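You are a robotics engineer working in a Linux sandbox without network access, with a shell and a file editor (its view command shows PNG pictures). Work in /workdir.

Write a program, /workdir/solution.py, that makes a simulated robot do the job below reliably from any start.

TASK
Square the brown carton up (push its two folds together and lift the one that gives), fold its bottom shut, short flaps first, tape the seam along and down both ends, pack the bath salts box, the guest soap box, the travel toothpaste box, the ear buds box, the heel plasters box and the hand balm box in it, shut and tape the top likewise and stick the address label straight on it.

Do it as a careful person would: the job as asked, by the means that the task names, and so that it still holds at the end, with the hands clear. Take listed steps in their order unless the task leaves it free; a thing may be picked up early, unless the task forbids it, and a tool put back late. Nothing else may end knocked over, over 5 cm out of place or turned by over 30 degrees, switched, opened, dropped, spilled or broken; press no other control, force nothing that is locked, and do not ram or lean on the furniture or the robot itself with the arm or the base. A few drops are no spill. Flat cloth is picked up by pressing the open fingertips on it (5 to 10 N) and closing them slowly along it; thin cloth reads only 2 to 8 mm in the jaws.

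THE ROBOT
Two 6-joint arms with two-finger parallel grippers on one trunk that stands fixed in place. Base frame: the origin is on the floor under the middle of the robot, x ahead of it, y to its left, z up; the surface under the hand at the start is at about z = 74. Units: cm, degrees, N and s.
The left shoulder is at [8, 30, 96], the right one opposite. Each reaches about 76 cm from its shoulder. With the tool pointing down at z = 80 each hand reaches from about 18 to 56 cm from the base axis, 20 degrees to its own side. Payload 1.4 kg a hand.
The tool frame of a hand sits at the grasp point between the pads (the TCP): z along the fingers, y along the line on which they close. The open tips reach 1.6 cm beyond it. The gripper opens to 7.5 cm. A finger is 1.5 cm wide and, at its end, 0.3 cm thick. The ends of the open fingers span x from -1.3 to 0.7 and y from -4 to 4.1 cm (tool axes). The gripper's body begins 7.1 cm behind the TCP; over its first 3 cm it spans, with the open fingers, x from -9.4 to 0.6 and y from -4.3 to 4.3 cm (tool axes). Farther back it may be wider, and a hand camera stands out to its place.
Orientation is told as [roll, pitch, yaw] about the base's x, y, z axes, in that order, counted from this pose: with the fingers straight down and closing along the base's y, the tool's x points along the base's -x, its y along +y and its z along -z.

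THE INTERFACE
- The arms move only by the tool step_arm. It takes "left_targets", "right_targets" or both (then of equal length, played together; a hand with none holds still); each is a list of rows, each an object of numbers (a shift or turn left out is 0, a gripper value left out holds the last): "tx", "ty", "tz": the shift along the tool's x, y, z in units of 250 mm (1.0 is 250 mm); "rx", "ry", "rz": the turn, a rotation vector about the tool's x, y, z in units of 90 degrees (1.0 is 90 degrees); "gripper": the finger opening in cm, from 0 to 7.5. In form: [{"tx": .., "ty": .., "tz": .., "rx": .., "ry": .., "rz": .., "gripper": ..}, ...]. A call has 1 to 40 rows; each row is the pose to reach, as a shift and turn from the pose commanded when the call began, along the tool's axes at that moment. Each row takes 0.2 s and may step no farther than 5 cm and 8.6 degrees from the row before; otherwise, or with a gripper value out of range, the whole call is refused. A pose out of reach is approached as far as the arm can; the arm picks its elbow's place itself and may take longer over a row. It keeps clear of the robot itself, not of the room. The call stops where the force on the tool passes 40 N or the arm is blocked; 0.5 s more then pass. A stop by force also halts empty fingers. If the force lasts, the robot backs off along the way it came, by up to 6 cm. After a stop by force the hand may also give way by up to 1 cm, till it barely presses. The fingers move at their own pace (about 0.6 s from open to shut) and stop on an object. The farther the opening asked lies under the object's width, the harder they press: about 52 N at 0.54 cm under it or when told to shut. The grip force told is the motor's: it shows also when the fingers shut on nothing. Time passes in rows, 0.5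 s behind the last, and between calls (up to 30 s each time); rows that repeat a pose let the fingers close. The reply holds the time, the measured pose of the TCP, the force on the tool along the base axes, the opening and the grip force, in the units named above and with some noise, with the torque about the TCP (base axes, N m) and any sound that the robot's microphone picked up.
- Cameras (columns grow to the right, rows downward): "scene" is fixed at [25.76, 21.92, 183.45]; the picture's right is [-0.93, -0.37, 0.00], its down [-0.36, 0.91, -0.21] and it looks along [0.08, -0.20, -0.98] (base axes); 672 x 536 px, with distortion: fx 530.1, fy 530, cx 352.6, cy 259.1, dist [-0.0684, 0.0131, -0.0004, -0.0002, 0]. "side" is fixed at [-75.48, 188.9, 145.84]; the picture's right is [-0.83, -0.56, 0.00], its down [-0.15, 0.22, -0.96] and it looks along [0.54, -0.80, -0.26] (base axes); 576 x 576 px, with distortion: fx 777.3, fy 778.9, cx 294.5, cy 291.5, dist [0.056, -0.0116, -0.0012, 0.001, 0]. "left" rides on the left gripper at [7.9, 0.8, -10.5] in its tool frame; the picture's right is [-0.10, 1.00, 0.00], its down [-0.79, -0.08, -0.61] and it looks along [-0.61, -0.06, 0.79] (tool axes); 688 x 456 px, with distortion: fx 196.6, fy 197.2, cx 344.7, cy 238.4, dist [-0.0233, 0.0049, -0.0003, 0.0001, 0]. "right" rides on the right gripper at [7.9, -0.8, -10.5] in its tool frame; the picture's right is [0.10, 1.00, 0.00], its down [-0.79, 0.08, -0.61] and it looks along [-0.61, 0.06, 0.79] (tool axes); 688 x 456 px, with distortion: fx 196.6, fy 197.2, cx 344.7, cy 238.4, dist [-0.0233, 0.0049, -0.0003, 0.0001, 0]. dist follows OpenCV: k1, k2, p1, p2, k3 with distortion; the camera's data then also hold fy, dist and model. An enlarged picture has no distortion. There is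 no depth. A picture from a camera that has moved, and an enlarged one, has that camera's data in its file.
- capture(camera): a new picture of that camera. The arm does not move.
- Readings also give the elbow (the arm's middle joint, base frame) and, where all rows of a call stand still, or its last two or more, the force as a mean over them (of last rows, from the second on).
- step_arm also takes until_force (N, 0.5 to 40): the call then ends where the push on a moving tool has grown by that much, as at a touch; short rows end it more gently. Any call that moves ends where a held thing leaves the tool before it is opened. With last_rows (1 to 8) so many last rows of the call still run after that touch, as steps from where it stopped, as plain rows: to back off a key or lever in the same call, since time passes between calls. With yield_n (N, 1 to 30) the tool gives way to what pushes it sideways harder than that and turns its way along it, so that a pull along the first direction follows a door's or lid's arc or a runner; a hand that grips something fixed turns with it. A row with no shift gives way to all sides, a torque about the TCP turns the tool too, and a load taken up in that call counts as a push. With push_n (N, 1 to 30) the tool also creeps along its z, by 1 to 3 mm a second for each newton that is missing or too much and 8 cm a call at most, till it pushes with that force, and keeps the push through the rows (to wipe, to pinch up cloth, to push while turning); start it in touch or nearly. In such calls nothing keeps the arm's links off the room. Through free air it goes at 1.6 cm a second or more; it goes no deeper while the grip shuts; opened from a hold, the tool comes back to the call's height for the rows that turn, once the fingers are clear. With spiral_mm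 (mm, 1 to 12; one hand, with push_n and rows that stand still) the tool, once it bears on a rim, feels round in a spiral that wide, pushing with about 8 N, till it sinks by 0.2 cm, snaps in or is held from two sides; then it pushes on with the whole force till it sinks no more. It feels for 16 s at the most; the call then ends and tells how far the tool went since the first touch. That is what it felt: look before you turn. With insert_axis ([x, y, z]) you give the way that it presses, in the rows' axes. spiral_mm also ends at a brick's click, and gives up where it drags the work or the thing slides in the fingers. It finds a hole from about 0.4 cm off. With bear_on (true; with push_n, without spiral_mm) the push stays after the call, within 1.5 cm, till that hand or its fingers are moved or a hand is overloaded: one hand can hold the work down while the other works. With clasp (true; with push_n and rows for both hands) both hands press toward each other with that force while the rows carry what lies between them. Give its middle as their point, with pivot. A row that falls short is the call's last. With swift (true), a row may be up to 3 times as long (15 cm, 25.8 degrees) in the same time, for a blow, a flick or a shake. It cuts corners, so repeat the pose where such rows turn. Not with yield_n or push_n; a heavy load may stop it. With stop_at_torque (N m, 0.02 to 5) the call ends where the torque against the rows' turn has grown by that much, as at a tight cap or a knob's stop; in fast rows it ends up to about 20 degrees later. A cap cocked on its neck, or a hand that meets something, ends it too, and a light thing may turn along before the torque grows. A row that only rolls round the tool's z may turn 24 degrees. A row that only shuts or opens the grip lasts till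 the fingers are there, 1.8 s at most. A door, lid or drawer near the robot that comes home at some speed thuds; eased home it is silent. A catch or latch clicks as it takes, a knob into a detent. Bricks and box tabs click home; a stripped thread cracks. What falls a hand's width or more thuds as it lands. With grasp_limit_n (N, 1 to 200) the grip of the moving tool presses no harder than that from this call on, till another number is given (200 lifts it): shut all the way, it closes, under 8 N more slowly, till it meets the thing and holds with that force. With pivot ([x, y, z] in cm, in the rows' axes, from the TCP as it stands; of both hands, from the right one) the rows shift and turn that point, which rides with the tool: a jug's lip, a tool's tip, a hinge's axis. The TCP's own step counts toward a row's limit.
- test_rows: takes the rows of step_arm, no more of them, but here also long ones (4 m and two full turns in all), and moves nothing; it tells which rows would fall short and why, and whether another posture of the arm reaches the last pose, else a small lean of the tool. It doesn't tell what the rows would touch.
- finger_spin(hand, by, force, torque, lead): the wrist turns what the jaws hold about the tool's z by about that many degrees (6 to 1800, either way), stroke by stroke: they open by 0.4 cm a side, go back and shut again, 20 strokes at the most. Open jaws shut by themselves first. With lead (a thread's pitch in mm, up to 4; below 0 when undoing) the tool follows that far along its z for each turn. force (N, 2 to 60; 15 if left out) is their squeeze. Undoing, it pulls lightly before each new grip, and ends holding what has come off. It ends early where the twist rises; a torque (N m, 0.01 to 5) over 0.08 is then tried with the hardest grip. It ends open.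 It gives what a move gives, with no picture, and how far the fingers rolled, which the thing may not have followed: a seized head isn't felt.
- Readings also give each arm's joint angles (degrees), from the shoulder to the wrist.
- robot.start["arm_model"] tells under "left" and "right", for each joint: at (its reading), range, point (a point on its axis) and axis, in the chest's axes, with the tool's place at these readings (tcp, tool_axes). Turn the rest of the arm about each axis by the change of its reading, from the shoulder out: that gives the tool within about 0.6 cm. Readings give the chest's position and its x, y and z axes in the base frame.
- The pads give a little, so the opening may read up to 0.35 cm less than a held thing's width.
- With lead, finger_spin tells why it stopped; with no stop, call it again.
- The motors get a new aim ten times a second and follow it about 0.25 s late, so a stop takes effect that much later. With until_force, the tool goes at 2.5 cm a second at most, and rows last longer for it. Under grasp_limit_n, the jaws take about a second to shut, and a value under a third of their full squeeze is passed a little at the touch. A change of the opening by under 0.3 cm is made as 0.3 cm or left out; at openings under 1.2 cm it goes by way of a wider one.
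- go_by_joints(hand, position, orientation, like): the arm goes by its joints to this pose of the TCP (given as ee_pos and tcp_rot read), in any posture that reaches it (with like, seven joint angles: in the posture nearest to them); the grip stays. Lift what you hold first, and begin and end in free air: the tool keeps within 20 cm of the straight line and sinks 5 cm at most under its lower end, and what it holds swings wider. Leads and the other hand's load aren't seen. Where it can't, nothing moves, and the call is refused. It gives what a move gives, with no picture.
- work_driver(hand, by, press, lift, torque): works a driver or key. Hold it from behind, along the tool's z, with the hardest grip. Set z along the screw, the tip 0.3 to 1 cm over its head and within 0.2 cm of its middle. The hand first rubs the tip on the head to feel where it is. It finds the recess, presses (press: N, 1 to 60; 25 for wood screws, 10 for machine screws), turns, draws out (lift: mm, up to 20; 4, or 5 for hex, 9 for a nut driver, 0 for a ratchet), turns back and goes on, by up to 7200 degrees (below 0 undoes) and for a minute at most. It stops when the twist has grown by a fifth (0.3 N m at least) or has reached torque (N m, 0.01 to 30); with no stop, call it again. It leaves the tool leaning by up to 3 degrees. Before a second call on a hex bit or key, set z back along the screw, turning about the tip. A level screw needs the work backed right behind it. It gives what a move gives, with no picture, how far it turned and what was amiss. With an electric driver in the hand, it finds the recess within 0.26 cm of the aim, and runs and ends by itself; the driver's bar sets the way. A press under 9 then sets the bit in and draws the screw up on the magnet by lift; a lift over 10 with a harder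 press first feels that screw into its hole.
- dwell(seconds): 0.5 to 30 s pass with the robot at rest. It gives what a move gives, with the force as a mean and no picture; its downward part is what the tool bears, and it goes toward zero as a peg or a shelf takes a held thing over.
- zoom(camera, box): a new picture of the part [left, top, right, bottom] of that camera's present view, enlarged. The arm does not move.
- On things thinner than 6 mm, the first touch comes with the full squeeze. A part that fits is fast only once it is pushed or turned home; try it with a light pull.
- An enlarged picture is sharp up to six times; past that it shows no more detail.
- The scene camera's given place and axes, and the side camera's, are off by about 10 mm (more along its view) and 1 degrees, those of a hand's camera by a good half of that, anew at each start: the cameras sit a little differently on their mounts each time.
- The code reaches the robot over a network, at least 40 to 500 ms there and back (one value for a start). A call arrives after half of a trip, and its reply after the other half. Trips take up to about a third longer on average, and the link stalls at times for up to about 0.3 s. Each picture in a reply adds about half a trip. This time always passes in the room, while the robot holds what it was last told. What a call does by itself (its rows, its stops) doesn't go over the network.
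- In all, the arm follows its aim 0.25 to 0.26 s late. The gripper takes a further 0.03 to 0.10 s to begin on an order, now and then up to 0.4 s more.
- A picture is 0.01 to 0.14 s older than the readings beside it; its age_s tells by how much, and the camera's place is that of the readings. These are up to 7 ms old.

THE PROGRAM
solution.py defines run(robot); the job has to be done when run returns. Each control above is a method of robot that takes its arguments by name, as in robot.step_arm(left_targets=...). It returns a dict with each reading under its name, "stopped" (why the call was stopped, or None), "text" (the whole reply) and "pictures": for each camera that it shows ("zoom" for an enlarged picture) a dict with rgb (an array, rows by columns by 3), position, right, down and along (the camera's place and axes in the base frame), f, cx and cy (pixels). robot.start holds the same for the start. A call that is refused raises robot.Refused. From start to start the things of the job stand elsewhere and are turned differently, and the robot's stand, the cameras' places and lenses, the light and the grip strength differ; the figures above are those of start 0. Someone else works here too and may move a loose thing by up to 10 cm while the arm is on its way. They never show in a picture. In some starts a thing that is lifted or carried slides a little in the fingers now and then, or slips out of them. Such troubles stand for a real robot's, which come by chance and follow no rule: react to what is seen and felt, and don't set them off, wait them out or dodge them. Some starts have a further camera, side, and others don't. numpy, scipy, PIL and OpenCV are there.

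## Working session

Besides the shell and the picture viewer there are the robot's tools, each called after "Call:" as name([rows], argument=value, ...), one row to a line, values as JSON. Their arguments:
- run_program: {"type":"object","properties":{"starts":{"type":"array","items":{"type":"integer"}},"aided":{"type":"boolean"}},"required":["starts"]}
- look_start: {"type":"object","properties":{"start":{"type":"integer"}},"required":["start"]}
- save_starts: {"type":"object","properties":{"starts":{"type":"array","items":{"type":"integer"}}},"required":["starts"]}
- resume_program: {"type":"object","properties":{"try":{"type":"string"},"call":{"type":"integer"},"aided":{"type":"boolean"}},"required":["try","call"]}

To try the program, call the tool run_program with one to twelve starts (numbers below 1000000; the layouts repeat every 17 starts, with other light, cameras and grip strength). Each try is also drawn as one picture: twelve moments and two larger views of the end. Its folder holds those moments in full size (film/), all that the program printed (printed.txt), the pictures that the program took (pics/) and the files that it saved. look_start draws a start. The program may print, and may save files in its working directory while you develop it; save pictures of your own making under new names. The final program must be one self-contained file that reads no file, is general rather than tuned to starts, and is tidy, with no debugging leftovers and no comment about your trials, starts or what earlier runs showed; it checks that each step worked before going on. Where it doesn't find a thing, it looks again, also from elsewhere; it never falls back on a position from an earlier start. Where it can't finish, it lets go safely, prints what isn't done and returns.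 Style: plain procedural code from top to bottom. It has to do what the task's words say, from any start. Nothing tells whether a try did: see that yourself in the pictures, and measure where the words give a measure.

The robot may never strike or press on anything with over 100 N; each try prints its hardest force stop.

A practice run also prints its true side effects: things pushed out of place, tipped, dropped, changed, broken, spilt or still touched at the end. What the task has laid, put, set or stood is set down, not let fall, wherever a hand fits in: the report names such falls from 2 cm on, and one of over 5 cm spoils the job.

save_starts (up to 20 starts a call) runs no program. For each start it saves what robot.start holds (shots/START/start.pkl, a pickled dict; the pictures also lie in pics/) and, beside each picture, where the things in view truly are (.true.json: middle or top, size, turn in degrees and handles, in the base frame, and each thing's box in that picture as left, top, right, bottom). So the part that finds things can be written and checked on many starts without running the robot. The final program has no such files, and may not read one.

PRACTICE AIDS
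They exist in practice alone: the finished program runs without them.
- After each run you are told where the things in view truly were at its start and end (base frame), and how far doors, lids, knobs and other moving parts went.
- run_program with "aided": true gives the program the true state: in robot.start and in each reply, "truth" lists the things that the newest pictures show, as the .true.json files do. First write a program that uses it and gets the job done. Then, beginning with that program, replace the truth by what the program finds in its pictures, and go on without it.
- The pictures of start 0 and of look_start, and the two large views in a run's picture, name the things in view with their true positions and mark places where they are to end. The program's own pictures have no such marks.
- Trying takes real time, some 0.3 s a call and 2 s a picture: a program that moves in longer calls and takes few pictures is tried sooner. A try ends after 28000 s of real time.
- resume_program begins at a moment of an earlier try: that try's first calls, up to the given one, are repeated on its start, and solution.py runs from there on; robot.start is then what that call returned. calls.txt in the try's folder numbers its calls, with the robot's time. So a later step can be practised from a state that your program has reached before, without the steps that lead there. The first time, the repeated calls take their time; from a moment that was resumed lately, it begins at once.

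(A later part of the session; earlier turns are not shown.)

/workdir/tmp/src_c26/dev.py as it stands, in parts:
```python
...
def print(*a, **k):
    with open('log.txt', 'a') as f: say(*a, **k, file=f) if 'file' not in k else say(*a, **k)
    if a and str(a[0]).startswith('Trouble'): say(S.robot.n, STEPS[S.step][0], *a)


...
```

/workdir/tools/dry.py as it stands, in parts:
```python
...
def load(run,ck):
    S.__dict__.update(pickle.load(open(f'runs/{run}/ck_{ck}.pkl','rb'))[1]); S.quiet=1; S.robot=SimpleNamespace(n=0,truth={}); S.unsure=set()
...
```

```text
truly, at the start (base frame, cm): brown carton middle [49.9, -10.3, 74.2], turned -87.0 degrees; bath salts box middle [37.7, 11.4, 76.0], turned 80.0 degrees; brown carton inside top [45.4, -10.5, 81.8], turned -87.0 degrees; guest soap box middle [50.4, 34.3, 75.5], turned -117.0 degrees; travel toothpaste box middle [64.3, 13.2, 75.4], turned 22.0 degrees; ear buds box middle [68.9, -38.0, 75.9], turned 48.0 degrees; heel plasters box middle [69.1, -12.6, 75.2], turned -173.0 degrees; hand balm box middle [50.2, -40.0, 76.0], turned 30.0 degrees; address label middle [62.8, 25.8, 81.5], turned -65.0 degrees; brown carton back bottom flap middle [41.8, -25.7, 75.1], turned to 0.0 degrees (shut 90.0, open 0.0); brown carton front bottom flap middle [41.0, -10.8, 74.2], turned to 0.0 degrees (shut 90.0, open 0.0); brown carton right bottom flap middle [42.4, -29.2, 74.4], turned to -0.0 degrees (shut 90.0, open 0.0); brown carton left bottom flap middle [41.2, -7.2, 74.8], turned to 0.0 degrees (shut 90.0, open 0.0); brown carton back wall middle [50.7, -25.3, 75.1], turned to 178.0 degrees (shut 90.0, open 0.0); brown carton right wall middle [50.9, -28.8, 74.4], turned to 2.0 degrees (shut 90.0, open 0.0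); brown carton left wall middle [49.7, -6.8, 74.8], turned to 2.0 degrees (shut 90.0, open 0.0)
truly, at the end (base frame, cm): brown carton middle [47.5, -22.8, 86.6], turned 26.0 degrees; bath salts box middle [55.1, 47.4, 76.0], turned -160.0 degrees; brown carton inside top [44.2, -15.9, 91.1], turned 26.0 degrees; guest soap box middle [50.4, 34.3, 75.5], turned -117.0 degrees; travel toothpaste box middle [43.5, 23.8, 75.4], turned -9.0 degrees; ear buds box middle [68.9, -38.0, 75.9], turned 48.0 degrees; heel plasters box middle [67.2, -51.7, 75.2], turned 160.0 degrees; hand balm box middle [55.3, -59.6, 76.0], turned -32.0 degrees; address label middle [62.8, 25.8, 81.5], turned -65.0 degrees; brown carton left bottom flap middle [37.9, -19.1, 91.3], turned to 90.0 degrees (shut 90.0, open 0.0); brown carton left wall middle [34.4, -20.7, 86.6], turned to 87.4 degrees (shut 90.0, open 0.0); brown carton front bottom flap middle [45.9, -19.4, 91.7], turned to 89.9 degrees (shut 90.0, open 0.0); brown carton back bottom flap middle [43.0, -12.2, 91.7], turned to 90.3 degrees (shut 90.0, open 0.0); brown carton left top flap middle [35.2, -20.3, 78.2], turned to 12.4 degrees (shut 90.0, open 0.0); brown carton front top flap middle [47.6, -22.8, 77.8], turned to -0.5 degrees (shut 90.0, open 0.0); brown carton right bottom flap middle [51.0, -12.4, 91.3], turned to 90.3 degrees (shut 90.0, open 0.0)
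truly, parts that move: brown carton back bottom flap turns from 90 (shut) to 0 (open) degrees: 0 at the start, -10.9 to 90.3 on the way, 90.3 at the end; brown carton front bottom flap turns from 90 (shut) to 0 (open) degrees: 0 at the start, -0.5 to 90.3 on the way, 89.9 at the end; brown carton right bottom flap turns from 90 (shut) to 0 (open) degrees: -0 at the start, -0 to 149.4 on the way, 90.3 at the end; brown carton left bottom flap turns from 90 (shut) to 0 (open) degrees: 0 at the start, -0.2 to 143.4 on the way, 90 at the end; brown carton back wall turns from 90 (shut) to 0 (open) degrees: 178 at the start, 45 to 178 on the way, 92.6 at the end; brown carton right wall turns from 90 (shut) to 0 (open) degrees: 2 at the start, 2 to 135 on the way, 87.4 at the end; brown carton left wall turns from 90 (shut) to 0 (open) degrees: 2 at the start, 2 to 135 on the way, 87.4 at the end; brown carton left top flap turns from 90 (shut) to 0 (open) degrees: 0 at the start, 0 to 32.4 on the way, 12.4 at the end
461 turn the carton over Trouble: ease_off() takes 0 positional arguments but 1 was given
484 turn the carton over Trouble: ease_off() takes 0 positional arguments but 1 was given
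508 turn the carton over Trouble: ease_off() takes 0 positional arguments but 1 was given
530 turn the carton over Trouble: a place is out of reach
538 turn the carton over Trouble: a place is out of reach
GAVE UP turn the carton over

start 179: the program ran to its end; ended at 1324 s after 567 calls; force stops 0; side effects: parcel salts on the floor; parcel salts was dropped, not set down; bath salts box was let fall 70 cm into its place; picture: runs/148_start179/film.png
truly, at the start (base frame, cm): brown carton middle [40.7, -9.2, 74.2], turned -97.0 degrees; bath salts box middle [35.6, 24.6, 76.0], turned 100.0 degrees; brown carton inside top [36.3, -8.6, 81.8], turned -97.0 degrees; guest soap box middle [64.8, 3.6, 75.5], turned -128.0 degrees; travel toothpaste box middle [42.5, 38.5, 75.4], turned 46.0 degrees; ear buds box middle [59.1, -33.4, 75.9], turned -145.0 degrees; heel plasters box middle [36.3, 8.7, 75.2], turned 22.0 degrees; hand balm box middle [32.0, -40.3, 76.0], turned -104.0 degrees; address label middle [58.5, 24.9, 81.5], turned -98.0 degrees; brown carton back bottom flap middle [30.0, -22.9, 75.1], turned to 0.0 degrees (shut 90.0, open 0.0); brown carton left bottom flap middle [32.8, -4.6, 74.8], turned to 0.0 degrees (shut 90.0, open 0.0); brown carton front bottom flap middle [31.9, -8.0, 74.2], turned to 0.0 degrees (shut 90.0, open 0.0); brown carton back wall middle [38.8, -24.1, 75.1], turned to 178.0 degrees (shut 90.0, open 0.0); brown carton right bottom flap middle [29.9, -26.4, 74.4], turned to -0.0 degrees (shut 90.0, open 0.0); brown carton left wall middle [41.2, -5.7, 74.8], turned to 2.0 degrees (shut 90.0, open 0.0); brown carton back top flap middle [47.6, -25.2, 75.1], turned to 0.0 degrees (shut 90.0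, open 0.0)
truly, at the end (base frame, cm): brown carton middle [45.0, 3.9, 74.2], turned -93.0 degrees; bath salts box middle [43.7, 61.7, 2.6], turned 87.0 degrees; brown carton inside top [40.6, 4.1, 81.8], turned -93.0 degrees; guest soap box middle [67.5, -55.9, 75.5], turned 157.0 degrees; travel toothpaste box middle [42.5, 38.5, 75.4], turned 46.0 degrees; ear buds box middle [67.5, -32.1, 75.9], turned 178.0 degrees; heel plasters box middle [47.4, 28.1, 75.2], turned -3.0 degrees; hand balm box middle [63.2, -43.8, 76.0], turned -13.0 degrees; address label middle [58.5, 25.1, 81.5], turned -98.0 degrees; red tape gun middle [42.8, -55.3, 76.9], turned 35.0 degrees
truly, parts that move: brown carton back bottom flap turns from 90 (shut) to 0 (open) degrees: 0 at the start, -0.5 to 0.3 on the way, -0.5 at the end; brown carton left bottom flap turns from 90 (shut) to 0 (open) degrees: 0 at the start, -0.1 to 0.2 on the way, 0.2 at the end; brown carton front bottom flap turns from 90 (shut) to 0 (open) degrees: 0 at the start, 0 to 0.5 on the way, 0.1 at the end; brown carton back wall turns from 90 (shut) to 0 (open) degrees: 178 at the start, 138.9 to 178 on the way, 166 at the end; brown carton right bottom flap turns from 90 (shut) to 0 (open) degrees: -0 at the start, -0 to 0.6 on the way, 0.6 at the end; brown carton left wall turns from 90 (shut) to 0 (open) degrees: 2 at the start, 2 to 41.1 on the way, 14 at the end; brown carton back top flap turns from 90 (shut) to 0 (open) degrees: 0 at the start, 0 to 0.4 on the way, 0.4 at the end; brown carton left top flap turns from 90 (shut) to 0 (open) degrees: 0 at the start, 0 to 0.3 on the way, 0.3 at the end
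257 square the carton up Trouble: the carton stays flat
369 square the carton up Trouble: the bath salts box is nowhere to be seen
429 square the carton up Trouble: the bath salts box is nowhere to be seen
489 square the carton up Trouble: the bath salts box is nowhere to be seen
549 square the carton up Trouble: the bath salts box is nowhere to be seen
GAVE UP square the carton up

start 184: the program ran to its end; ended at 1620 s after 626 calls; force stops 0; side effects: none; picture: runs/148_start184/film.png
truly, at the start (base frame, cm): brown carton middle [47.3, 5.4, 74.2], turned -97.0 degrees; bath salts box middle [37.7, 39.7, 76.0], turned -99.0 degrees; brown carton inside top [42.8, 5.9, 81.8], turned -97.0 degrees; guest soap box middle [46.0, 24.3, 75.5], turned -84.0 degrees; travel toothpaste box middle [71.0, 6.9, 75.4], turned -80.0 degrees; ear buds box middle [68.3, -11.0, 75.9], turned -83.0 degrees; heel plasters box middle [52.8, 37.1, 75.2], turned -124.0 degrees; hand balm box middle [39.4, -26.5, 76.0], turned -43.0 degrees; address label middle [71.3, 28.5, 81.5], turned -103.0 degrees; brown carton back bottom flap middle [36.6, -8.4, 75.1], turned to 0.0 degrees (shut 90.0, open 0.0); brown carton right bottom flap middle [36.6, -11.9, 74.4], turned to -0.0 degrees (shut 90.0, open 0.0); brown carton back wall middle [45.5, -9.5, 75.1], turned to 178.0 degrees (shut 90.0, open 0.0); brown carton front bottom flap middle [38.4, 6.5, 74.2], turned to 0.0 degrees (shut 90.0, open 0.0); brown carton left bottom flap middle [39.3, 9.9, 74.8], turned to 0.0 degrees (shut 90.0, open 0.0); brown carton back top flap middle [54.3, -10.5, 75.1], turned to 0.0 degrees (shut 90.0, open 0.0); brown carton left wall middle [47.7, 8.9, 74.8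], turned to 2.0 degrees (shut 90.0, open 0.0)
truly, at the end (base frame, cm): brown carton middle [45.7, -15.7, 86.6], turned -26.0 degrees; bath salts box middle [37.7, 39.7, 76.0], turned -99.0 degrees; brown carton inside top [49.1, -8.8, 91.1], turned -26.0 degrees; guest soap box middle [40.0, 56.2, 75.5], turned -143.0 degrees; travel toothpaste box middle [39.5, 28.1, 75.4], turned -3.0 degrees; ear buds box middle [55.0, -39.6, 75.9], turned 172.0 degrees; heel plasters box middle [52.8, 37.1, 75.2], turned -124.0 degrees; hand balm box middle [35.7, -39.5, 76.0], turned -18.0 degrees; address label middle [71.3, 28.5, 81.5], turned -103.0 degrees; brown carton front bottom flap middle [47.4, -12.3, 91.7], turned to 90.1 degrees (shut 90.0, open 0.0); red tape gun middle [42.8, -55.0, 76.9], turned 36.0 degrees; brown carton front top flap middle [45.7, -15.7, 77.8], turned to -0.9 degrees (shut 90.0, open 0.0); brown carton left bottom flap middle [42.7, -5.8, 91.2], turned to 91.3 degrees (shut 90.0, open 0.0); brown carton right bottom flap middle [56.1, -12.0, 91.3], turned to 91.0 degrees (shut 90.0, open 0.0); brown carton left wall middle [39.3, -4.0, 86.6], turned to 87.4 degrees (shut 90.0, open 0.0); brown carton right wall middle [59.4, -13.8, 86.6], turned to 87.4 degrees (shut 90.0, open 0.0)
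truly, parts that move: brown carton back bottom flap turns from 90 (shut) to 0 (open) degrees: 0 at the start, -11.9 to 90.4 on the way, 90.3 at the end; brown carton right bottom flap turns from 90 (shut) to 0 (open) degrees: -0 at the start, -0 to 149.8 on the way, 91 at the end; brown carton back wall turns from 90 (shut) to 0 (open) degrees: 178 at the start, 45 to 178 on the way, 92.6 at the end; brown carton front bottom flap turns from 90 (shut) to 0 (open) degrees: 0 at the start, -0.7 to 90.4 on the way, 90.1 at the end; brown carton left bottom flap turns from 90 (shut) to 0 (open) degrees: 0 at the start, -0.2 to 150.7 on the way, 91.3 at the end; brown carton back top flap turns from 90 (shut) to 0 (open) degrees: 0 at the start, -7.5 to 2.1 on the way, -6.6 at the end; brown carton left wall turns from 90 (shut) to 0 (open) degrees: 2 at the start, 2 to 135 on the way, 87.4 at the end; brown carton left top flap turns from 90 (shut) to 0 (open) degrees: 0 at the start, 0 to 34.9 on the way, 13.3 at the end
487 turn the carton over Trouble: ease_off() takes 0 positional arguments but 1 was given
511 turn the carton over Trouble: ease_off() takes 0 positional arguments but 1 was given
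542 turn the carton over Trouble: ease_off() takes 0 positional arguments but 1 was given
573 turn the carton over Trouble: ease_off() takes 0 positional arguments but 1 was given
605 turn the carton over Trouble: ease_off() takes 0 positional arguments but 1 was given
GAVE UP turn the carton over

start 185: the program ran to its end; ended at 1690 s after 601 calls; force stops 0; side effects: none; picture: runs/148_start185/film.png
truly, at the start (base frame, cm): brown carton middle [43.4, 7.9, 74.2], turned -93.0 degrees; bath salts box middle [34.0, 47.4, 76.0], turned 15.0 degrees; brown carton inside top [38.9, 8.2, 81.8], turned -93.0 degrees; guest soap box middle [42.6, 27.7, 75.5], turned -23.0 degrees; travel toothpaste box middle [54.3, 49.5, 75.4], turned -22.0 degrees; ear buds box middle [67.0, -2.9, 75.9], turned -99.0 degrees; heel plasters box middle [42.6, 38.6, 75.2], turned 9.0 degrees; hand balm box middle [62.5, -12.2, 76.0], turned -179.0 degrees; address label middle [56.1, 34.1, 81.5], turned -115.0 degrees; brown carton back bottom flap middle [33.7, -6.6, 75.1], turned to 0.0 degrees (shut 90.0, open 0.0); brown carton right bottom flap middle [33.9, -10.1, 74.4], turned to -0.0 degrees (shut 90.0, open 0.0); brown carton back wall middle [42.6, -7.0, 75.1], turned to 178.0 degrees (shut 90.0, open 0.0); brown carton front bottom flap middle [34.5, 8.4, 74.2], turned to 0.0 degrees (shut 90.0, open 0.0); brown carton left bottom flap middle [35.1, 11.9, 74.8], turned to 0.0 degrees (shut 90.0, open 0.0); label feeder middle [58.5, 33.0, 77.7], turned -115.0 degrees; brown carton left wall middle [43.6, 11.4, 74.8], turned to 2.0 degrees (shut 90.0, open 0.0)
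truly, at the end (base frame, cm): brown carton middle [-14.6, -46.3, 5.2], turned -161.0 degrees; bath salts box middle [34.0, 47.4, 76.0], turned 15.0 degrees; guest soap box middle [35.3, 59.5, 75.5], turned 44.0 degrees; travel toothpaste box middle [54.3, 49.5, 75.4], turned -22.0 degrees; ear buds box middle [67.2, -35.6, 75.9], turned 173.0 degrees; heel plasters box middle [42.6, 38.6, 75.2], turned 9.0 degrees; hand balm box middle [55.4, -39.8, 76.0], turned 169.0 degrees; address label middle [56.1, 34.1, 81.5], turned -115.0 degrees; red tape gun middle [42.9, -55.3, 76.9], turned 36.0 degrees
truly, parts that move: brown carton back bottom flap turns from 90 (shut) to 0 (open) degrees: 0 at the start, -10.4 to 90.3 on the way, 90.3 at the end; brown carton right bottom flap turns from 90 (shut) to 0 (open) degrees: -0 at the start, -0.1 to 147.8 on the way, 90 at the end; brown carton back wall turns from 90 (shut) to 0 (open) degrees: 178 at the start, 45 to 178 on the way, 92.6 at the end; brown carton front bottom flap turns from 90 (shut) to 0 (open) degrees: 0 at the start, -0.8 to 90.3 on the way, 90 at the end; brown carton left bottom flap turns from 90 (shut) to 0 (open) degrees: 0 at the start, 0 to 145.8 on the way, 90 at the end; brown carton left wall turns from 90 (shut) to 0 (open) degrees: 2 at the start, 2 to 135 on the way, 87.4 at the end; brown carton back top flap turns from 90 (shut) to 0 (open) degrees: 0 at the start, -7 to 2 on the way, -1 at the end; brown carton left top flap turns from 90 (shut) to 0 (open) degrees: 0 at the start, 0 to 42.8 on the way, 42.7 at the end
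436 turn the carton over Trouble: ease_off() takes 0 positional arguments but 1 was given
468 turn the carton over Trouble: ease_off() takes 0 positional arguments but 1 was given
499 turn the carton over Trouble: ease_off() takes 0 positional arguments but 1 was given
530 turn the carton over Trouble: the carton is not to be made out
539 turn the carton over Trouble: ease_off() takes 0 positional arguments but 1 was given
566 turn the carton over Trouble: the carton is not to be made out
575 turn the carton over Trouble: ease_off() takes 0 positional arguments but 1 was given
601 turn the carton over Trouble: the carton is not to be made out
GAVE UP turn the carton over
```

```bash
cd /workdir && grep -n "ease_off" src/*.py | cut -c1-120; sed -i 's/ease_off()/leave_wall()/' src/tape.py && grep -n "leave_wall\|ease_off" src/*.py | cut -c1-100; python3 final.py tmp/final_149.py && python3 tools/unused.py tmp/final_149.py; awk '/checkpoint 03/{f=1} f' runs/148_start179/log.txt | grep -v reaim | cut -c1-200 | head -48
```

```text
src/label.py:69:    ease_off(holding)
src/tape.py:184:def ease_off():
src/tape.py:208:        ease_off()
src/turn.py:117:def ease_off(press):
src/turn.py:144:    ease_off(press)
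src/turn.py:151:    ease_off(press)
src/label.py:69:    ease_off(holding)
src/tape.py:184:def leave_wall():
src/tape.py:208:        leave_wall()
src/turn.py:117:def ease_off(press):
src/turn.py:144:    ease_off(press)
src/turn.py:151:    ease_off(press)
3007 lines False
unused []
twice []
imports unused []
long lines 0 140
DONE make room cpu 12 == checkpoint 03 at call 155 t=367.0
158 TRACK true [ 39.8 -16.6  74.6] hd -97 up [-0. -1. -0.] th 2  | prior (0.2,0.1,-0.0) hd 0.0 sh 0  | seen (0.1,0.3,0.2) hd 0.2 sh 1  0.91
161 drag left 1.9 (hd 0 lean 0 q [64.  3. 63.])
164 drag right 2.6 (hd 0 lean 0 q [38. -1.  3.])
168 TRACK true [ 39.8 -16.6  74.6] hd -97 up [ 0. -1.  0.] th 2  | prior (0.1,0.3,0.1) hd 0.2 sh 1  | seen (0.2,0.1,-0.0) hd 0.1 sh 0  0.92
176 TRACK true [ 46.3 -11.8  74.6] hd -91 up [-0. -1. -0.] th 2  | prior (1.2,1.3,0.0) hd 1.3 sh 0  | seen (0.1,0.3,0.1) hd 0.2 sh 1  0.92
176 dragged th=2.0  [46.4, -4.3, 74.2] -91.0 0 (array([46.51, -4.02, 74.  ]), -91.09395089446876)
179 folds left 8.0 2.5
179 folds right 8.0 2.5
185 TRACK true [ 46.3 -11.8  74.6] hd -91 up [-0. -1. -0.] th 2  | prior (0.1,0.3,0.1) hd 0.2 sh 1  | seen (0.2,0.3,0.0) hd 0.2 sh 0  0.95
185 folds left 8.0 2.5
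185 folds right 8.0 2.5
187 slid th=2.0  [46.4, -2.1, 74.2] -91.0 0
188 9 th=2.0  [46.2, -2.1, 74.5] -92.0 1
189 9 th=2.0  [46.2, -2.1, 74.5] -92.0 1
190 9 th=2.0  [46.1, -2.1, 74.5] -92.0 1
191 12 th=2.0  [46.1, -2.1, 74.6] -93.0 2
192 20 th=2.0  [45.9, -2.0, 75.0] -93.0 4
193 28 th=2.0  [45.9, -2.0, 75.4] -93.0 6
194 36 th=2.0  [45.9, -1.9, 75.9] -93.0 9
195 40 th=2.0  [46.0, -1.9, 76.2] -93.0 10
203 TRACK true [46.  -9.7 74.6] hd -92 up [ 0. -1. -0.] th 2  | prior (0.5,-0.1,1.3) hd 0.9 sh 10  | seen (0.1,0.3,0.1) hd 0.3 sh 1  0.93
206 folds left 32.0 2.0
206 folds right 8.0 2.5
212 TRACK true [46.  -9.6 74.6] hd -92 up [-0. -1. -0.] th 2  | prior (0.1,0.3,0.1) hd 0.2 sh 1  | seen (0.1,0.3,0.1) hd 0.2 sh 0  0.96
212 folds left 32.0 2.0
212 folds right 8.0 2.5
214 slid th=2.0  [46.4, -0.1, 74.2] -92.0 0
215 9 th=2.0  [46.2, -0.1, 74.4] -93.0 1
216 9 th=2.0  [46.1, -0.1, 74.4] -94.0 0
217 9 th=2.0  [46.1, -0.1, 74.4] -94.0 0
218 12 th=2.0  [46.0, -0.1, 74.5] -94.0 1
219 20 th=2.0  [45.8, 0.0, 74.9] -96.0 3
220 28 th=2.0  [45.8, 0.0, 75.3] -96.0 5
221 36 th=2.0  [45.8, 0.0, 75.7] -95.0 7
222 40 th=2.0  [45.9, 0.1, 76.0] -95.0 9
230 TRACK true [45.8 -7.7 74.6] hd -93 up [ 0. -1. -0.] th 2  | prior (0.3,0.0,1.3) hd 1.4 sh 10  | seen (0.1,0.2,0.1) hd 0.2 sh 1  0.91
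233 folds left 38.0 2.2
233 folds right 8.0 2.5
239 TRACK true [45.8 -7.7 74.6] hd -93 up [-0. -1. -0.] th 2  | prior (0.1,0.2,0.1) hd 0.3 sh 1  | seen (0.1,0.3,0.0) hd 0.2 sh 0  0.95
239 folds left 38.0 2.2
239 folds right 8.0 2.5
241 slid th=2.0  [46.6, 1.7, 74.3] -94.0 0
242 9 th=2.0  [46.3, 1.8, 74.5] -95.0 1
243 9 th=2.0  [46.2, 1.8, 74.5] -95.0 1
244 9 th=2.0  [46.2, 1.8, 74.5] -95.0 1
245 12 th=2.0  [46.1, 1.8, 74.6] -96.0 1
246 20 th=2.0  [45.9, 1.8, 75.0] -97.0 3
```

```bash
cd /workdir && cat > tmp/tapestat.py <<'E'
import glob,re,os,sys
for d in sorted(glob.glob(f'/workdir/runs/{sys.argv[1]}_start*')):
    T=open(d+'/log.txt').read()
    heard={int(a):b.replace('rip','r').replace('snap','S').replace(', ','') for a,b in re.findall(r'call (\d+) heard: (.*)\]',T)}
    out=[]
    for m in re.finditer(r'(\d+) (press|risen|landed|laid|cut) roller \[\s*(\S+).*?\] b=.*',T):
        out.append(('\n   ' if m[2]=='press' and out else '')+f"{m[2][:3]}{m[3]}:{heard.get(int(m[1]),'-')}")
    print(d[-3:],' '.join(out))
E
python3 tmp/tapestat.py 148
```

```text
170 pre-11.3:r ris-11.3:r lan-9.7:- lai-9.:- lai-1.9:rr lai8.7:rrrrr lai12.3:rr lai12.3:r cut12.7:S
171 pre-11.4:r ris-11.4:r lan-9.6:- lai-8.3:r lai-0.7:rrr lai9.4:rrrr lai12.2:rr lai12.1:r cut12.5:S
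172 pre-11.3:r ris-11.3:r lan-9.8:- lai-8.6:r lai-0.9:rr lai9.3:rrrrrr lai12.1:rr lai12.:r cut12.2:S
173 pre-11.7:r ris-11.7:r lan-9.7:- lai-8.5:rr lai-0.9:rr lai9.3:rrrrr lai11.9:r lai11.9:r cut12.1:S
174 pre-11.8:r ris-11.8:r lan-9.4:r lai-8.6:- lai-1.5:rr lai9.1:rrrr lai11.6:rr lai11.5:r cut12.1:S
175 pre-11.4:r ris-11.3:r lan-9.6:r lai-8.5:- lai-1.4:rr lai9.1:rrrr lai11.6:rr lai11.5:r cut12.:S
176 pre-11.5:r ris-11.4:r lan-9.9:- lai-8.7:r lai-1.:rr lai9.3:rrrr lai12.2:rr lai12.2:r cut12.3:S
177 pre-11.3:r ris-11.3:- lan-9.7:- lai-8.3:r lai-0.8:rr lai9.4:rrrrrr lai12.2:rr lai12.1:r cut12.3:S
178 pre-11.5:r ris-11.4:- lan-9.7:- lai-8.1:rr lai-0.7:rr lai9.2:rrrr lai12.1:r lai12.1:r cut12.3:S
179 
184 pre-11.5:r ris-11.4:r lan-9.6:- lai-8.3:r lai-0.8:rr lai9.4:rrrrr lai12.2:rr lai12.3:r cut12.6:S
185 pre-11.6:r ris-11.6:r lan-9.7:- lai-8.3:rr lai-0.7:rr lai9.5:rrrr lai12.1:rr lai12.:r cut12.4:S
```

```bash
cd /workdir && awk '/checkpoint 03/{f=1} f' runs/148_start179/log.txt | grep -v reaim | cut -c1-210 | sed -n 49,75p; grep -n "bath" runs/148_start179/log.txt | cut -c1-200 | head; sed -n '/^def fold_pose\|^def plan_folds\|^def push_folds/,$p' src/square.py | head -5; cat src/square.py
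```

```text
247 28 th=2.0  [45.7, 1.9, 75.4] -98.0 5
248 36 th=2.0  [45.7, 1.9, 75.8] -98.0 8
249 40 th=2.0  [45.7, 2.0, 75.9] -98.0 8
257 TRACK true [45.5 -6.  74.6] hd -95 up [ 0. -1. -0.] th 2  | prior (0.6,0.4,1.3) hd 2.2 sh 10  | seen (0.1,0.2,0.1) hd 0.2 sh 1  0.93
257 TROUBLE Trouble('the carton stays flat') @ square_up:1978 > require:190  th=2.0  [46.1, 1.5, 74.2] -95.0 0
Trouble: the carton stays flat
263 TRACK true [45.5 -6.  74.6] hd -95 up [ 0. -1. -0.] th 2  | prior (0.1,0.2,0.1) hd 0.2 sh 1  | seen (0.1,0.2,0.1) hd 0.2 sh 1  0.93
267 TRACK true [45.5 -6.  74.6] hd -95 up [ 0. -1. -0.] th 2  | prior (0.1,0.2,0.1) hd 0.2 sh 1  | seen (0.1,0.2,0.1) hd 0.2 sh 1  0.93
270 folds left 38.0 1.2
270 folds right 8.0 2.5
276 TRACK true [45.5 -6.  74.6] hd -95 up [-0. -1. -0.] th 2  | prior (0.1,0.2,0.1) hd 0.2 sh 1  | seen (0.1,0.3,0.0) hd 0.2 sh 0  0.95
276 folds left 38.0 1.2
276 folds right 8.0 2.5
278 slid th=2.0  [45.2, 3.7, 76.5] -92.0 6
279 9 th=2.0  [45.1, 3.7, 76.8] -93.0 5
280 9 th=2.0  [45.1, 3.7, 76.8] -93.0 5
281 9 th=13.3  [45.1, 3.8, 76.0] -92.0 9
282 12 th=16.8  [45.2, 3.8, 76.0] -92.0 9
283 20 th=24.6  [45.2, 3.8, 76.0] -92.0 9
284 28 th=31.7  [45.2, 3.8, 76.0] -92.0 9
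285 36 th=37.7  [45.2, 3.8, 76.0] -92.0 10
286 40 th=40.9  [45.2, 3.8, 76.0] -92.0 10
294 TRACK true [44.7 -3.4 76.2] hd -93 up [-0. -1. -0.] th 14  | prior (1.0,-0.6,-0.3) hd -2.0 sh -2  | seen (0.1,0.2,0.1) hd 0.2 sh 1  0.91
298 SEEN bath  -0.1,0.3,1 moved 0.0
299 aside bath salts box 12 20
299 shift bath salts box left [3.7 1.5] (hd -79 lean 30 q [24. 32. 79.]) (hd 34 lean 30 q [10.  2.  4.]) [44. 56. 76.]
303 seen from left 80.4 [ 0.2 -0.3  0. ] 0.9
4:bath  -0.0,0.2,1|carto 0.2,0.2,-0|ear b 0.2,0.1,-1|guest 0.2,0.1,-0|gun 0.3,0.4,-1|hand  0.2,-0.1,1|heel  0.1,0.2,-0|label 0.1,0.3,1|trave -0.0,0.3,1
122:298 SEEN bath  -0.1,0.3,1 moved 0.0
123:299 aside bath salts box 12 20
124:299 shift bath salts box left [3.7 1.5] (hd -79 lean 30 q [24. 32. 79.]) (hd 34 lean 30 q [10.  2.  4.]) [44. 56. 76.]
126:304 at box [ 0.1 -0.1 -0. ] (hd -80 lean 30 q [24. 32. 80.]) 38.2 [0.1 1.1 1.9] bath  -0.1,0.3,1
128:307 reaim left False bath salts box [44.4 56.4 80.8] [0.7 0.5 0.3]
131:314 faces bath salts box [2.5 1.8 1.7 1.6 2.9 2.2] [8.8 5.2 4. ]
132:326 SEEN bath  39.6,-58.0,-88 moved 65.4
133:329 faces bath salts box [2.8 1.2 2.3 1.7 4.1 2.3] [8.8 5.2 4. ]
134:369 TROUBLE Trouble('the bath salts box is nowhere to be seen') @ square_up:1974 > clear_table:2935 > move_aside:2823 > make_takeable:2643 > relocate:3313 > relocate:1377 > search:1338  th=14.0  [
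def push_folds_together():
    """Push the folds together, lift the right one and lead it on well past square, since the creases spring back."""
    place, heading = take_by_folds()
    slide = max(place[1] + 3, 0) * toward(heading)
    rows = [at_folds(place + slid * slide, heading, *stage) for *stage, slid in SQUARING[SQUARING[:, 0] >= S.shear - 3]]


# ---------------------------------------------------------------- squaring the carton up

# For each angle between the walls: the push along the diagonal, the pushes down on the left and the right fold, the
# right fingers' tilt toward the carton, the height of the left fingertips, and how far the carton has slid along.
SQUARING = np.array([(9, 18, 6, 0, 15, 0.2, 0), (15, 20, 6, 0, 15, 0.2, 0), (21, 20, 6, 0, 15, 0.2, 0), (30, 18, 6, 0, 14, 0.2, 0),
                     (50, 11, 4, 0, 10, 0.2, 0), (70, 7, 2, 0, 4, 0.4, 0), (88, 5, 0, 0, 0, 0.9, 1), (105, 4, 0, 2, -5, 0.6, 1),
                     (120, 3, 0, 6, -8, 0.6, 1)])
SPRING_BACK = ((130, 7), (138, 6), (125, 4), (110, 2), (95, 1), (85, 0))
PRYING = ((9, 13), (9, 16), (9, 19), (12, 23), (20, 24), (28, 21), (36, 18), (40, 16))
FINGER_BACK, FINGER_SLOPE, BESIDE_FOLD = vec(-1.3, 0, 1.6), vec(-0.7, 0, -1), 1.6


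def flat_place(pose):
    """Where the lying carton's lower wall has its middle, and its heading."""
    return point_of(pose, wall_frame("front", S.shear)[0]) * (1, 1, 0) + TABLE * Z, heading_of(pose[1][:, 0])


def note_flat(place, heading, shear):
    R = flat_axes(heading)
    note_carton((place + WALL / 2 * Z - R @ wall_frame("front", shear)[0], R), shear)


def squaring_place():
    return vec(47.5, np.clip(flat_place(S.pose["carton"])[0][1], -3, 0), TABLE), -90.0


def at_squaring_place():
    (place, heading), target = flat_place(S.pose["carton"]), squaring_place()
    return norm(place - target[0]) < 2.5 and abs(wrap(heading - target[1])) < 6


def way_to_squaring_place(count):
    (place, heading), target = flat_place(S.pose["carton"]), squaring_place()
    return [(place + t * (target[0] - place), heading + t * wrap(target[1] - heading)) for t in np.linspace(0, 1, count)]


def drag_flat():
    """Lay each hand's fingertips on the flat carton and draw it to where it is squared."""
    way, paths = way_to_squaring_place(5), {}
    spots = {hand: np.array([place + along * toward(heading) + 1.2 * Z for place, heading in way]) for hand, along in zip(HANDS, (-7, 20))}
    fingers(left=0, right=0)
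    for hand, slope in zip(HANDS, (4, 15)):
        top = spots[hand][0] + slope * cos_sin(S.shear)[1] * Z
        shifts = np.vstack([spots[hand], spots[hand][-1] + 4.5 * Z]) - top
        pose, least = best_touch(hand, top, Z, ghost(spots[other(hand)][0], np.zeros(3)), shifts)
        dbg('drag', hand, least, desc(hand, pose))
        pull = 2 * unit(spots[hand][-1] - spots[hand][0])
        paths[hand] = [pose] + [with_tip(shifted(pose, spot - top), min(k, 1) * pull - 5 * Z) for k, spot in enumerate(spots[hand])]
        go(hand, shifted(pose, 3 * Z))
    stayed("carton")
    move(**paths, step=0.9, hold=1)
    lift(6 * Z, *HANDS, step=1.0)
    note_flat(*way[-1], S.shear)
    stand_by(*HANDS)
    track()
    dbg(fl('dragged'), flat_place(S.pose["carton"]))


def at_folds(place, heading, angle, push, left_down=5.0, down=0.0, tilt=15.0, height=0.2, leans=(8.0, 10.0), out=0.0, roll=None):
    """The hands' poses at the two folds. The right fold lies under the sloping back of the fingers and rises with them.

    With a roll, the left hand is open and the edge of its outer pad bears on the lower layer of the card alone."""
    along, frame, (c, s) = toward(heading), turn(Z, heading + 90), cos_sin(angle)
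    left = place - (11 + out + 0.35 * s) * along + height * Z
    right = place + (11 + out + 15 * c + 0.35 * s) * along + (15 * s + (0.4 if roll else 0.7)) * Z
    way, up_the_slope = unit(left - right), 0.6 + angle / 40 if roll else 1.4
    left_axes = frame @ (rpy(-roll, 8 - leans[0], 0) if roll else rpy(-30 - max(angle - 60, 0) / 3, -leans[0], 0))
    right_axes = frame @ turn(X, tilt) @ turn(Y, -leans[1] - 0.3 * min(angle, 70)) @ TOOL_DOWN @ turn(Z, -90)
    return {"left": placed(left, left_axes, TIP + 3.75 * bool(roll) * Y, -push * way * (1, 1, 0) - left_down * Z),
            "right": placed(right, right_axes, FINGER_BACK + up_the_slope * FINGER_SLOPE, push * way - down * Z)}


def reach_for_folds(**style):
    """The hands' leans that suit the carton's place best, and their poses just outside the folds."""
    options, place = np.arange(-22.0, 45, 6), flat_place(S.pose["carton"])
    leans, outside, blocks = [], {}, room(*CARTON_PARTS)[1:]
    for hand in HANDS:
        poses = [at_folds(*place, S.shear, 0, 4, leans=(lean, lean), out=BESIDE_FOLD, **style)[hand] for lean in options]
        margins = [min(margin(hand, pose[:2], riding(hand), blocks), slack(hand, shifted(pose, 4 * Z)) / 6, 2.5) for pose in poses]
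        k = np.argmax(margins - abs(options - 8) / 30)
        dbg('folds', hand, options[k], margins[k])
        leans.append(options[k])
        outside[hand] = poses[k]
    return np.array(leans), outside


def move_both(rows, **options):
    move(**{hand: [row[hand] for row in rows] for hand in HANDS}, **options)


def raised(row, by):
    return {hand: shifted(pose[:2], by * Z) for hand, pose in row.items()}


def take_by_folds(**style):
    """Take the lying carton between the fingertips and slide it to where it is squared; gives that place and heading.

    The left fingertip stands on the table, and the right hand brings the carton up to it."""
    fingers(left=7.5 * ("roll" in style), right=0)
    for hand, pose in raised(reach_for_folds(**style)[1], 4).items():
        go(hand, pose)
    stayed("carton")
    leans, outside = reach_for_folds(**style)
    way = [flat_place(S.pose["carton"])] * 5 if at_squaring_place() else way_to_squaring_place(5)
    way = [(place - BESIDE_FOLD * toward(heading), heading) for place, heading in way]
    move_both([raised(outside, 3), outside], step=0.8, hold=1)
    move_both([at_folds(*way[k], S.shear, push * (1 - S.shear / 100), leans=leans + k / 4 * ((8, 10) - leans), **style)
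               for k, push in ((0, 0), (0, 6), (0, 11), (1, 11), (2, 11), (3, 11), (4, 11))], step=0.7, swing=3.0)
    note_flat(*way[-1], S.shear)
    dbg(fl('slid'))
    return way[-1]


def pry_open(roll, tilt, strength):
    """Push the folds of the flat carton together and lift the right one till the carton gapes."""
    place, heading = take_by_folds(roll=roll, tilt=tilt)

    def at(angle, push, down, out=0.0):
        return at_folds(place, heading, angle, push, down, tilt=tilt, out=out, roll=roll)

    for angle, push in PRYING:
        move_both([at(max(angle, S.shear), strength * push, 6)], step=1.0, hold=1)
        dbg(fl(angle))
    rest(3.0)
    move_both([at(28, 6, 3), at(20, 0, 1), at(18, 0, 0, 2.0), raised(at(18, 0, 0, 3.0), 5)], step=1.0)
    note_flat(place, heading, 12.0)


def push_folds_together():
    """Push the folds together, lift the right one and lead it on well past square, since the creases spring back."""
    place, heading = take_by_folds()
    slide = max(place[1] + 3, 0) * toward(heading)
    rows = [at_folds(place + slid * slide, heading, *stage) for *stage, slid in SQUARING[SQUARING[:, 0] >= S.shear - 3]]
    move_both([row for row in rows for _ in range(2)], step=1.0)
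    dbg(fl('pushed'))
    move([shifted(rows[-1]["left"][:2], 14 * unit(Z - toward(heading)))])
    rows = [at_folds(place + slide, heading, angle, 0, 0, down, -8)["right"] for angle, down in SPRING_BACK]
    move(right=[row for row in rows for _ in range(2)] + [shifted(rows[-1][:2], 5 * toward(heading) + 3 * Z)], step=1.0)
    note_flat(place + slide, heading, 88.0)


def square_up():
    track()
    for style in ((38, 9, 1.25), (43, 18, 1.2), (34, 6, 1.25)):
        for _ in range(3):
            if S.shear < 55:
                clear_table()
            if S.shear >= 14 or at_squaring_place():
                break
            drag_flat()
        if S.shear < 14:
            pry_open(*style)
            stand_by(*HANDS)
            track()
        if 5.5 < S.shear < 55:
            clear_table()
            push_folds_together()
            stand_by(*HANDS)
            track()
    require(S.shear >= 55, "the carton stays flat")
```

View /workdir/runs/148_start179/film.png

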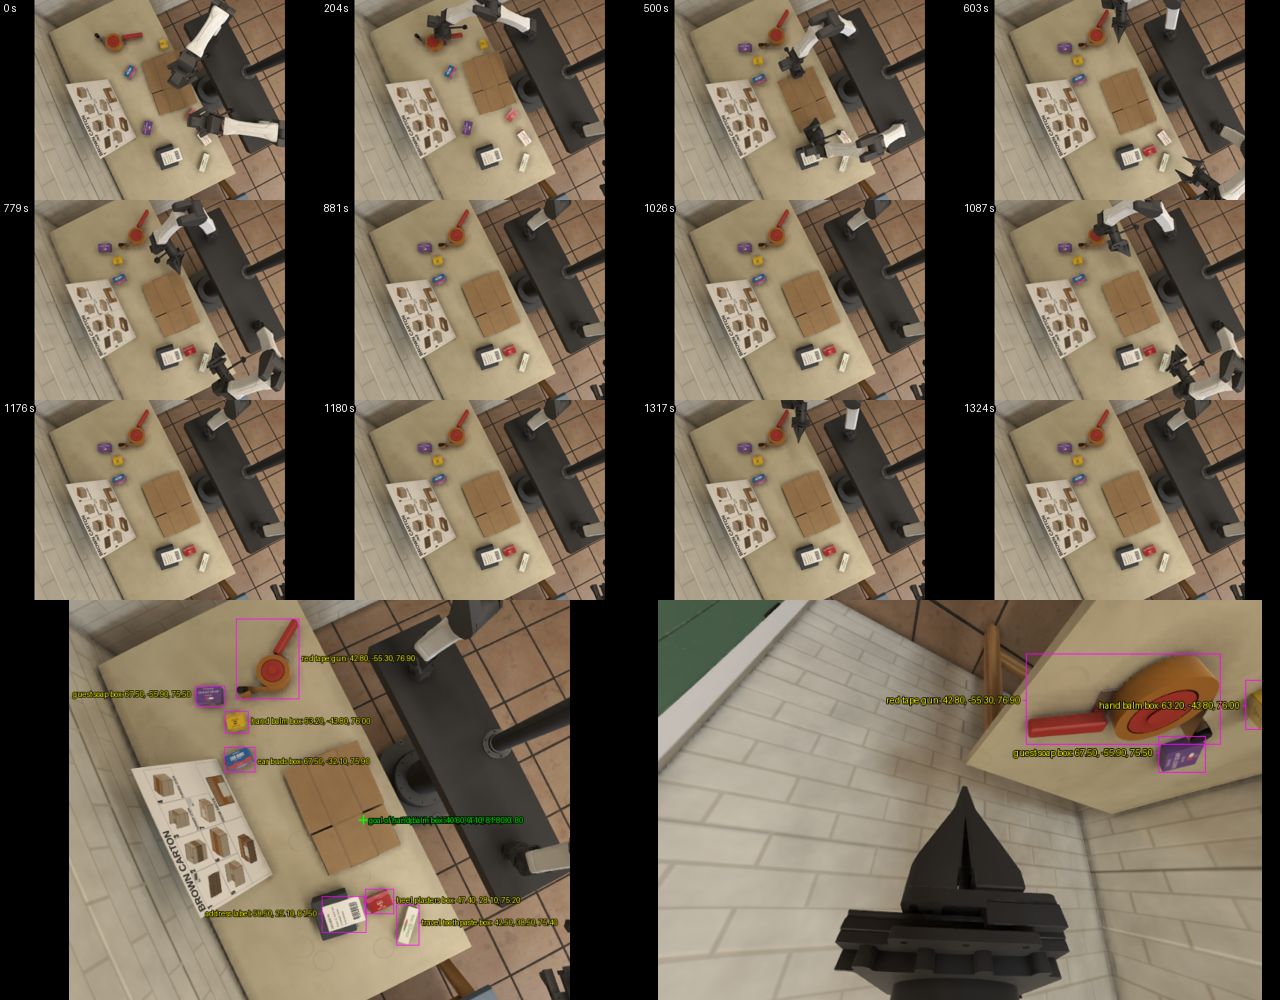

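```bash
cd /workdir && grep -n "near_edge\|TABLE_TOP" src/*.py | cut -c1-200; sed -n '/^def work_area/,/^def pack_box/p' src/pack.py | sed -n '/^def work_area/,$p' | head -70; sed -n '/^def survey/,/^def views_of/p' src/find.py; ls shots | tr '\n' ' '
```

```text
src/find.py:207:    S.near_edge, S.seen = min(corners_of(name)[:, 0].min() for name in THINGS), carton_state()
src/pack.py:68:    margins[fine] = np.minimum.reduce([margins[fine], 0.8 + clearance(balls, [TABLE_TOP]),
src/pack.py:343:        if free > 0.5 and bare > 0.7 and x > S.near_edge + 2:
src/plan.py:22:    return [TABLE_TOP, STAND, MAST] + [one for name, blocks in S.blocks.items() if name not in without for one in blocks]
src/shapes.py:77:TABLE_TOP = block((70, 0, TABLE - 5), (55, 90, 5))
src/tape.py:64:        to_edges = (balls[:, 0] - balls[:, 3]).min() - S.near_edge + 4, 69 + balls[:, 1].min()
def work_area():
    """Blocks over the places that the carton, the gun and the hands will need."""
    area = [block((49, -8, TABLE), (17, 19, 6)), block((48, -9, TABLE), (26, 8, 6), turn(Z, -29)),
            block(PACKING_SPOT[0], (15, 12, 6), turn(Z, PACKING_SPOT[1])), block((44, 7, TABLE), (10, 10, 6))]
    for place, heading in way_to_squaring_place(3) if S.shear < 55 else ():
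        area += [block(place + 7.5 * toward(heading), half, turn(Z, heading)) for half in ((19.5, 13.2, 6), (24.5, 8, 6))]
    return area


def stays_in_reach(name, pose):
    """Whether a hand can take a box from this pose once the carton stands open for packing."""
    carton, shut = standing(*PACKING_SPOT[0][:2], PACKING_SPOT[1], "top"), {(face, "bottom"): 90.0 for face in SHORT_FACES + LONG_FACES}
    return supposing(carton, lambda: ease_of_taking(name, pose), shut) > 0.45


def free_places(name):
    """Poses for a box beside the work, where the table is seen to be bare, and what each is worth."""
    view, found = shoot("scene")[0], []
    for x, y in zip(*grid(range(20, 70, 4), range(-60, 61, 4))):
        hand = "left" if y > 0 else "right"
        pose = lying(name, x, y, heading_of(vec(x, y, 0) - arm_base(hand)))
        balls = moved(box_balls(name), pose)
        bare = colour_votes([view], vec(*np.meshgrid(x + np.arange(-4, 5), y + np.arange(-4, 5)), TABLE), "table")[..., 0].mean()
        free = min(clearance(balls, room(name)[1:]) - 2, clearance(balls, work_area()))
        if free > 0.5 and bare > 0.7 and x > S.near_edge + 2:
            found.append((pose, min(free, 3) / 3 - norm(pose[0] - S.pose[name][0]) / 50 - abs(norm(pose[0] - arm_base(hand)) - 48) / 30))
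    return sorted(found, key=lambda one: -one[1])


def move_aside(name):
    make_takeable(name)
    places = free_places(name)
    sides = [[place for place in places if place[0][0][1] * side > 0][:6] for side in SIDE.values()]
    places = [place for place in sides[0] + sides[1] if stays_in_reach(name, place[0])]
    plans = [plan for plan in plan_shifts(name, places) if plan[1] > -0.5]
    dbg('aside', name, len(places), len(plans))
    if plans:
        shift_box(name, plans)


def in_the_way(name):
    """Whether a box lies in the way of the work, or would get out of reach behind it."""
    return clearance(moved(box_balls(name), S.pose[name]), work_area()) < 0 or not stays_in_reach(name, S.pose[name])
def survey():
    """Look at the table from above and from both hands, to find the things and the flaws of arms and cameras."""
    for name in THINGS:
        forget(name)
    S.blocks["unknown"] = UNKNOWN
    fingers(left=0, right=0)
    park(*sorted(HANDS, key=lambda hand: -abs(where(hand)[0][1])))
    scene_views, hand_views = shoot("scene"), []
    for hand in HANDS:
        for q in SURVEY:
            go(hand, posture(hand, q))
            rest()
            hand_views += shoot(hand)
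        park(hand)
    del S.blocks["unknown"]
    shares = calibrate(scene_views, hand_views)
    require(len(found()) == len(THINGS), "found no " + ", ".join(name for name in THINGS if name not in S.pose))
    require(min(shares[hand] for hand in HANDS) > 0.6, "the cameras' pictures do not agree")
    S.near_edge, S.seen = min(corners_of(name)[:, 0].min() for name in THINGS), carton_state()


def views_of(name):
0 1 10 11 12 13 14 15 16 17 18 19 2 20 21 22 23 24 25 26 27 28 29 3 30 31 32 33 4 5 6 7 8 9 
```

```bash
cd /workdir && cat > tmp/edges.py <<'E'
import pickle,numpy as np,cv2,glob,json
from PIL import Image
def proj(pic,P):
    A=np.array([pic["right"],pic["down"],pic["along"]]);c=(P-pic["position"])@A.T;x=c[...,:2]/c[...,2:]
    r2=(x**2).sum(-1,keepdims=True);x=x*(1+pic["dist"][0]*r2+pic["dist"][1]*r2**2)
    return x*pic["f"]+[pic["cx"],pic["cy"]]
tiles=[]
for s in range(17):
    d=pickle.load(open(f'shots/{s}/start.pkl','rb'));pic=d['pictures']['scene']
    xs=np.arange(85,10,-1/2.);ys=np.arange(100,-100,-1/2.)
    X,Y=np.meshgrid(xs,ys,indexing='ij');u=proj(pic,np.stack([X,Y,0*X+74],-1)).astype(np.float32)
    im=cv2.remap(pic['rgb'],u[...,0],u[...,1],cv2.INTER_LINEAR)
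    for y in (-70,-60,50,60,70): im[::4,int((100-y)*2)]=(255,0,0) if abs(y)==60 else (0,255,255)
    cv2.putText(im,str(s),(2,14),0,0.5,(255,255,255),2);tiles.append(np.pad(im,((2,2),(2,2),(0,0))))
tiles.append(0*tiles[0])
Image.fromarray(np.vstack([np.hstack(tiles[k:k+3]) for k in range(0,18,3)])).save('tmp/m.png')
E
python3 tmp/edges.py
```

```text
(no output)
```

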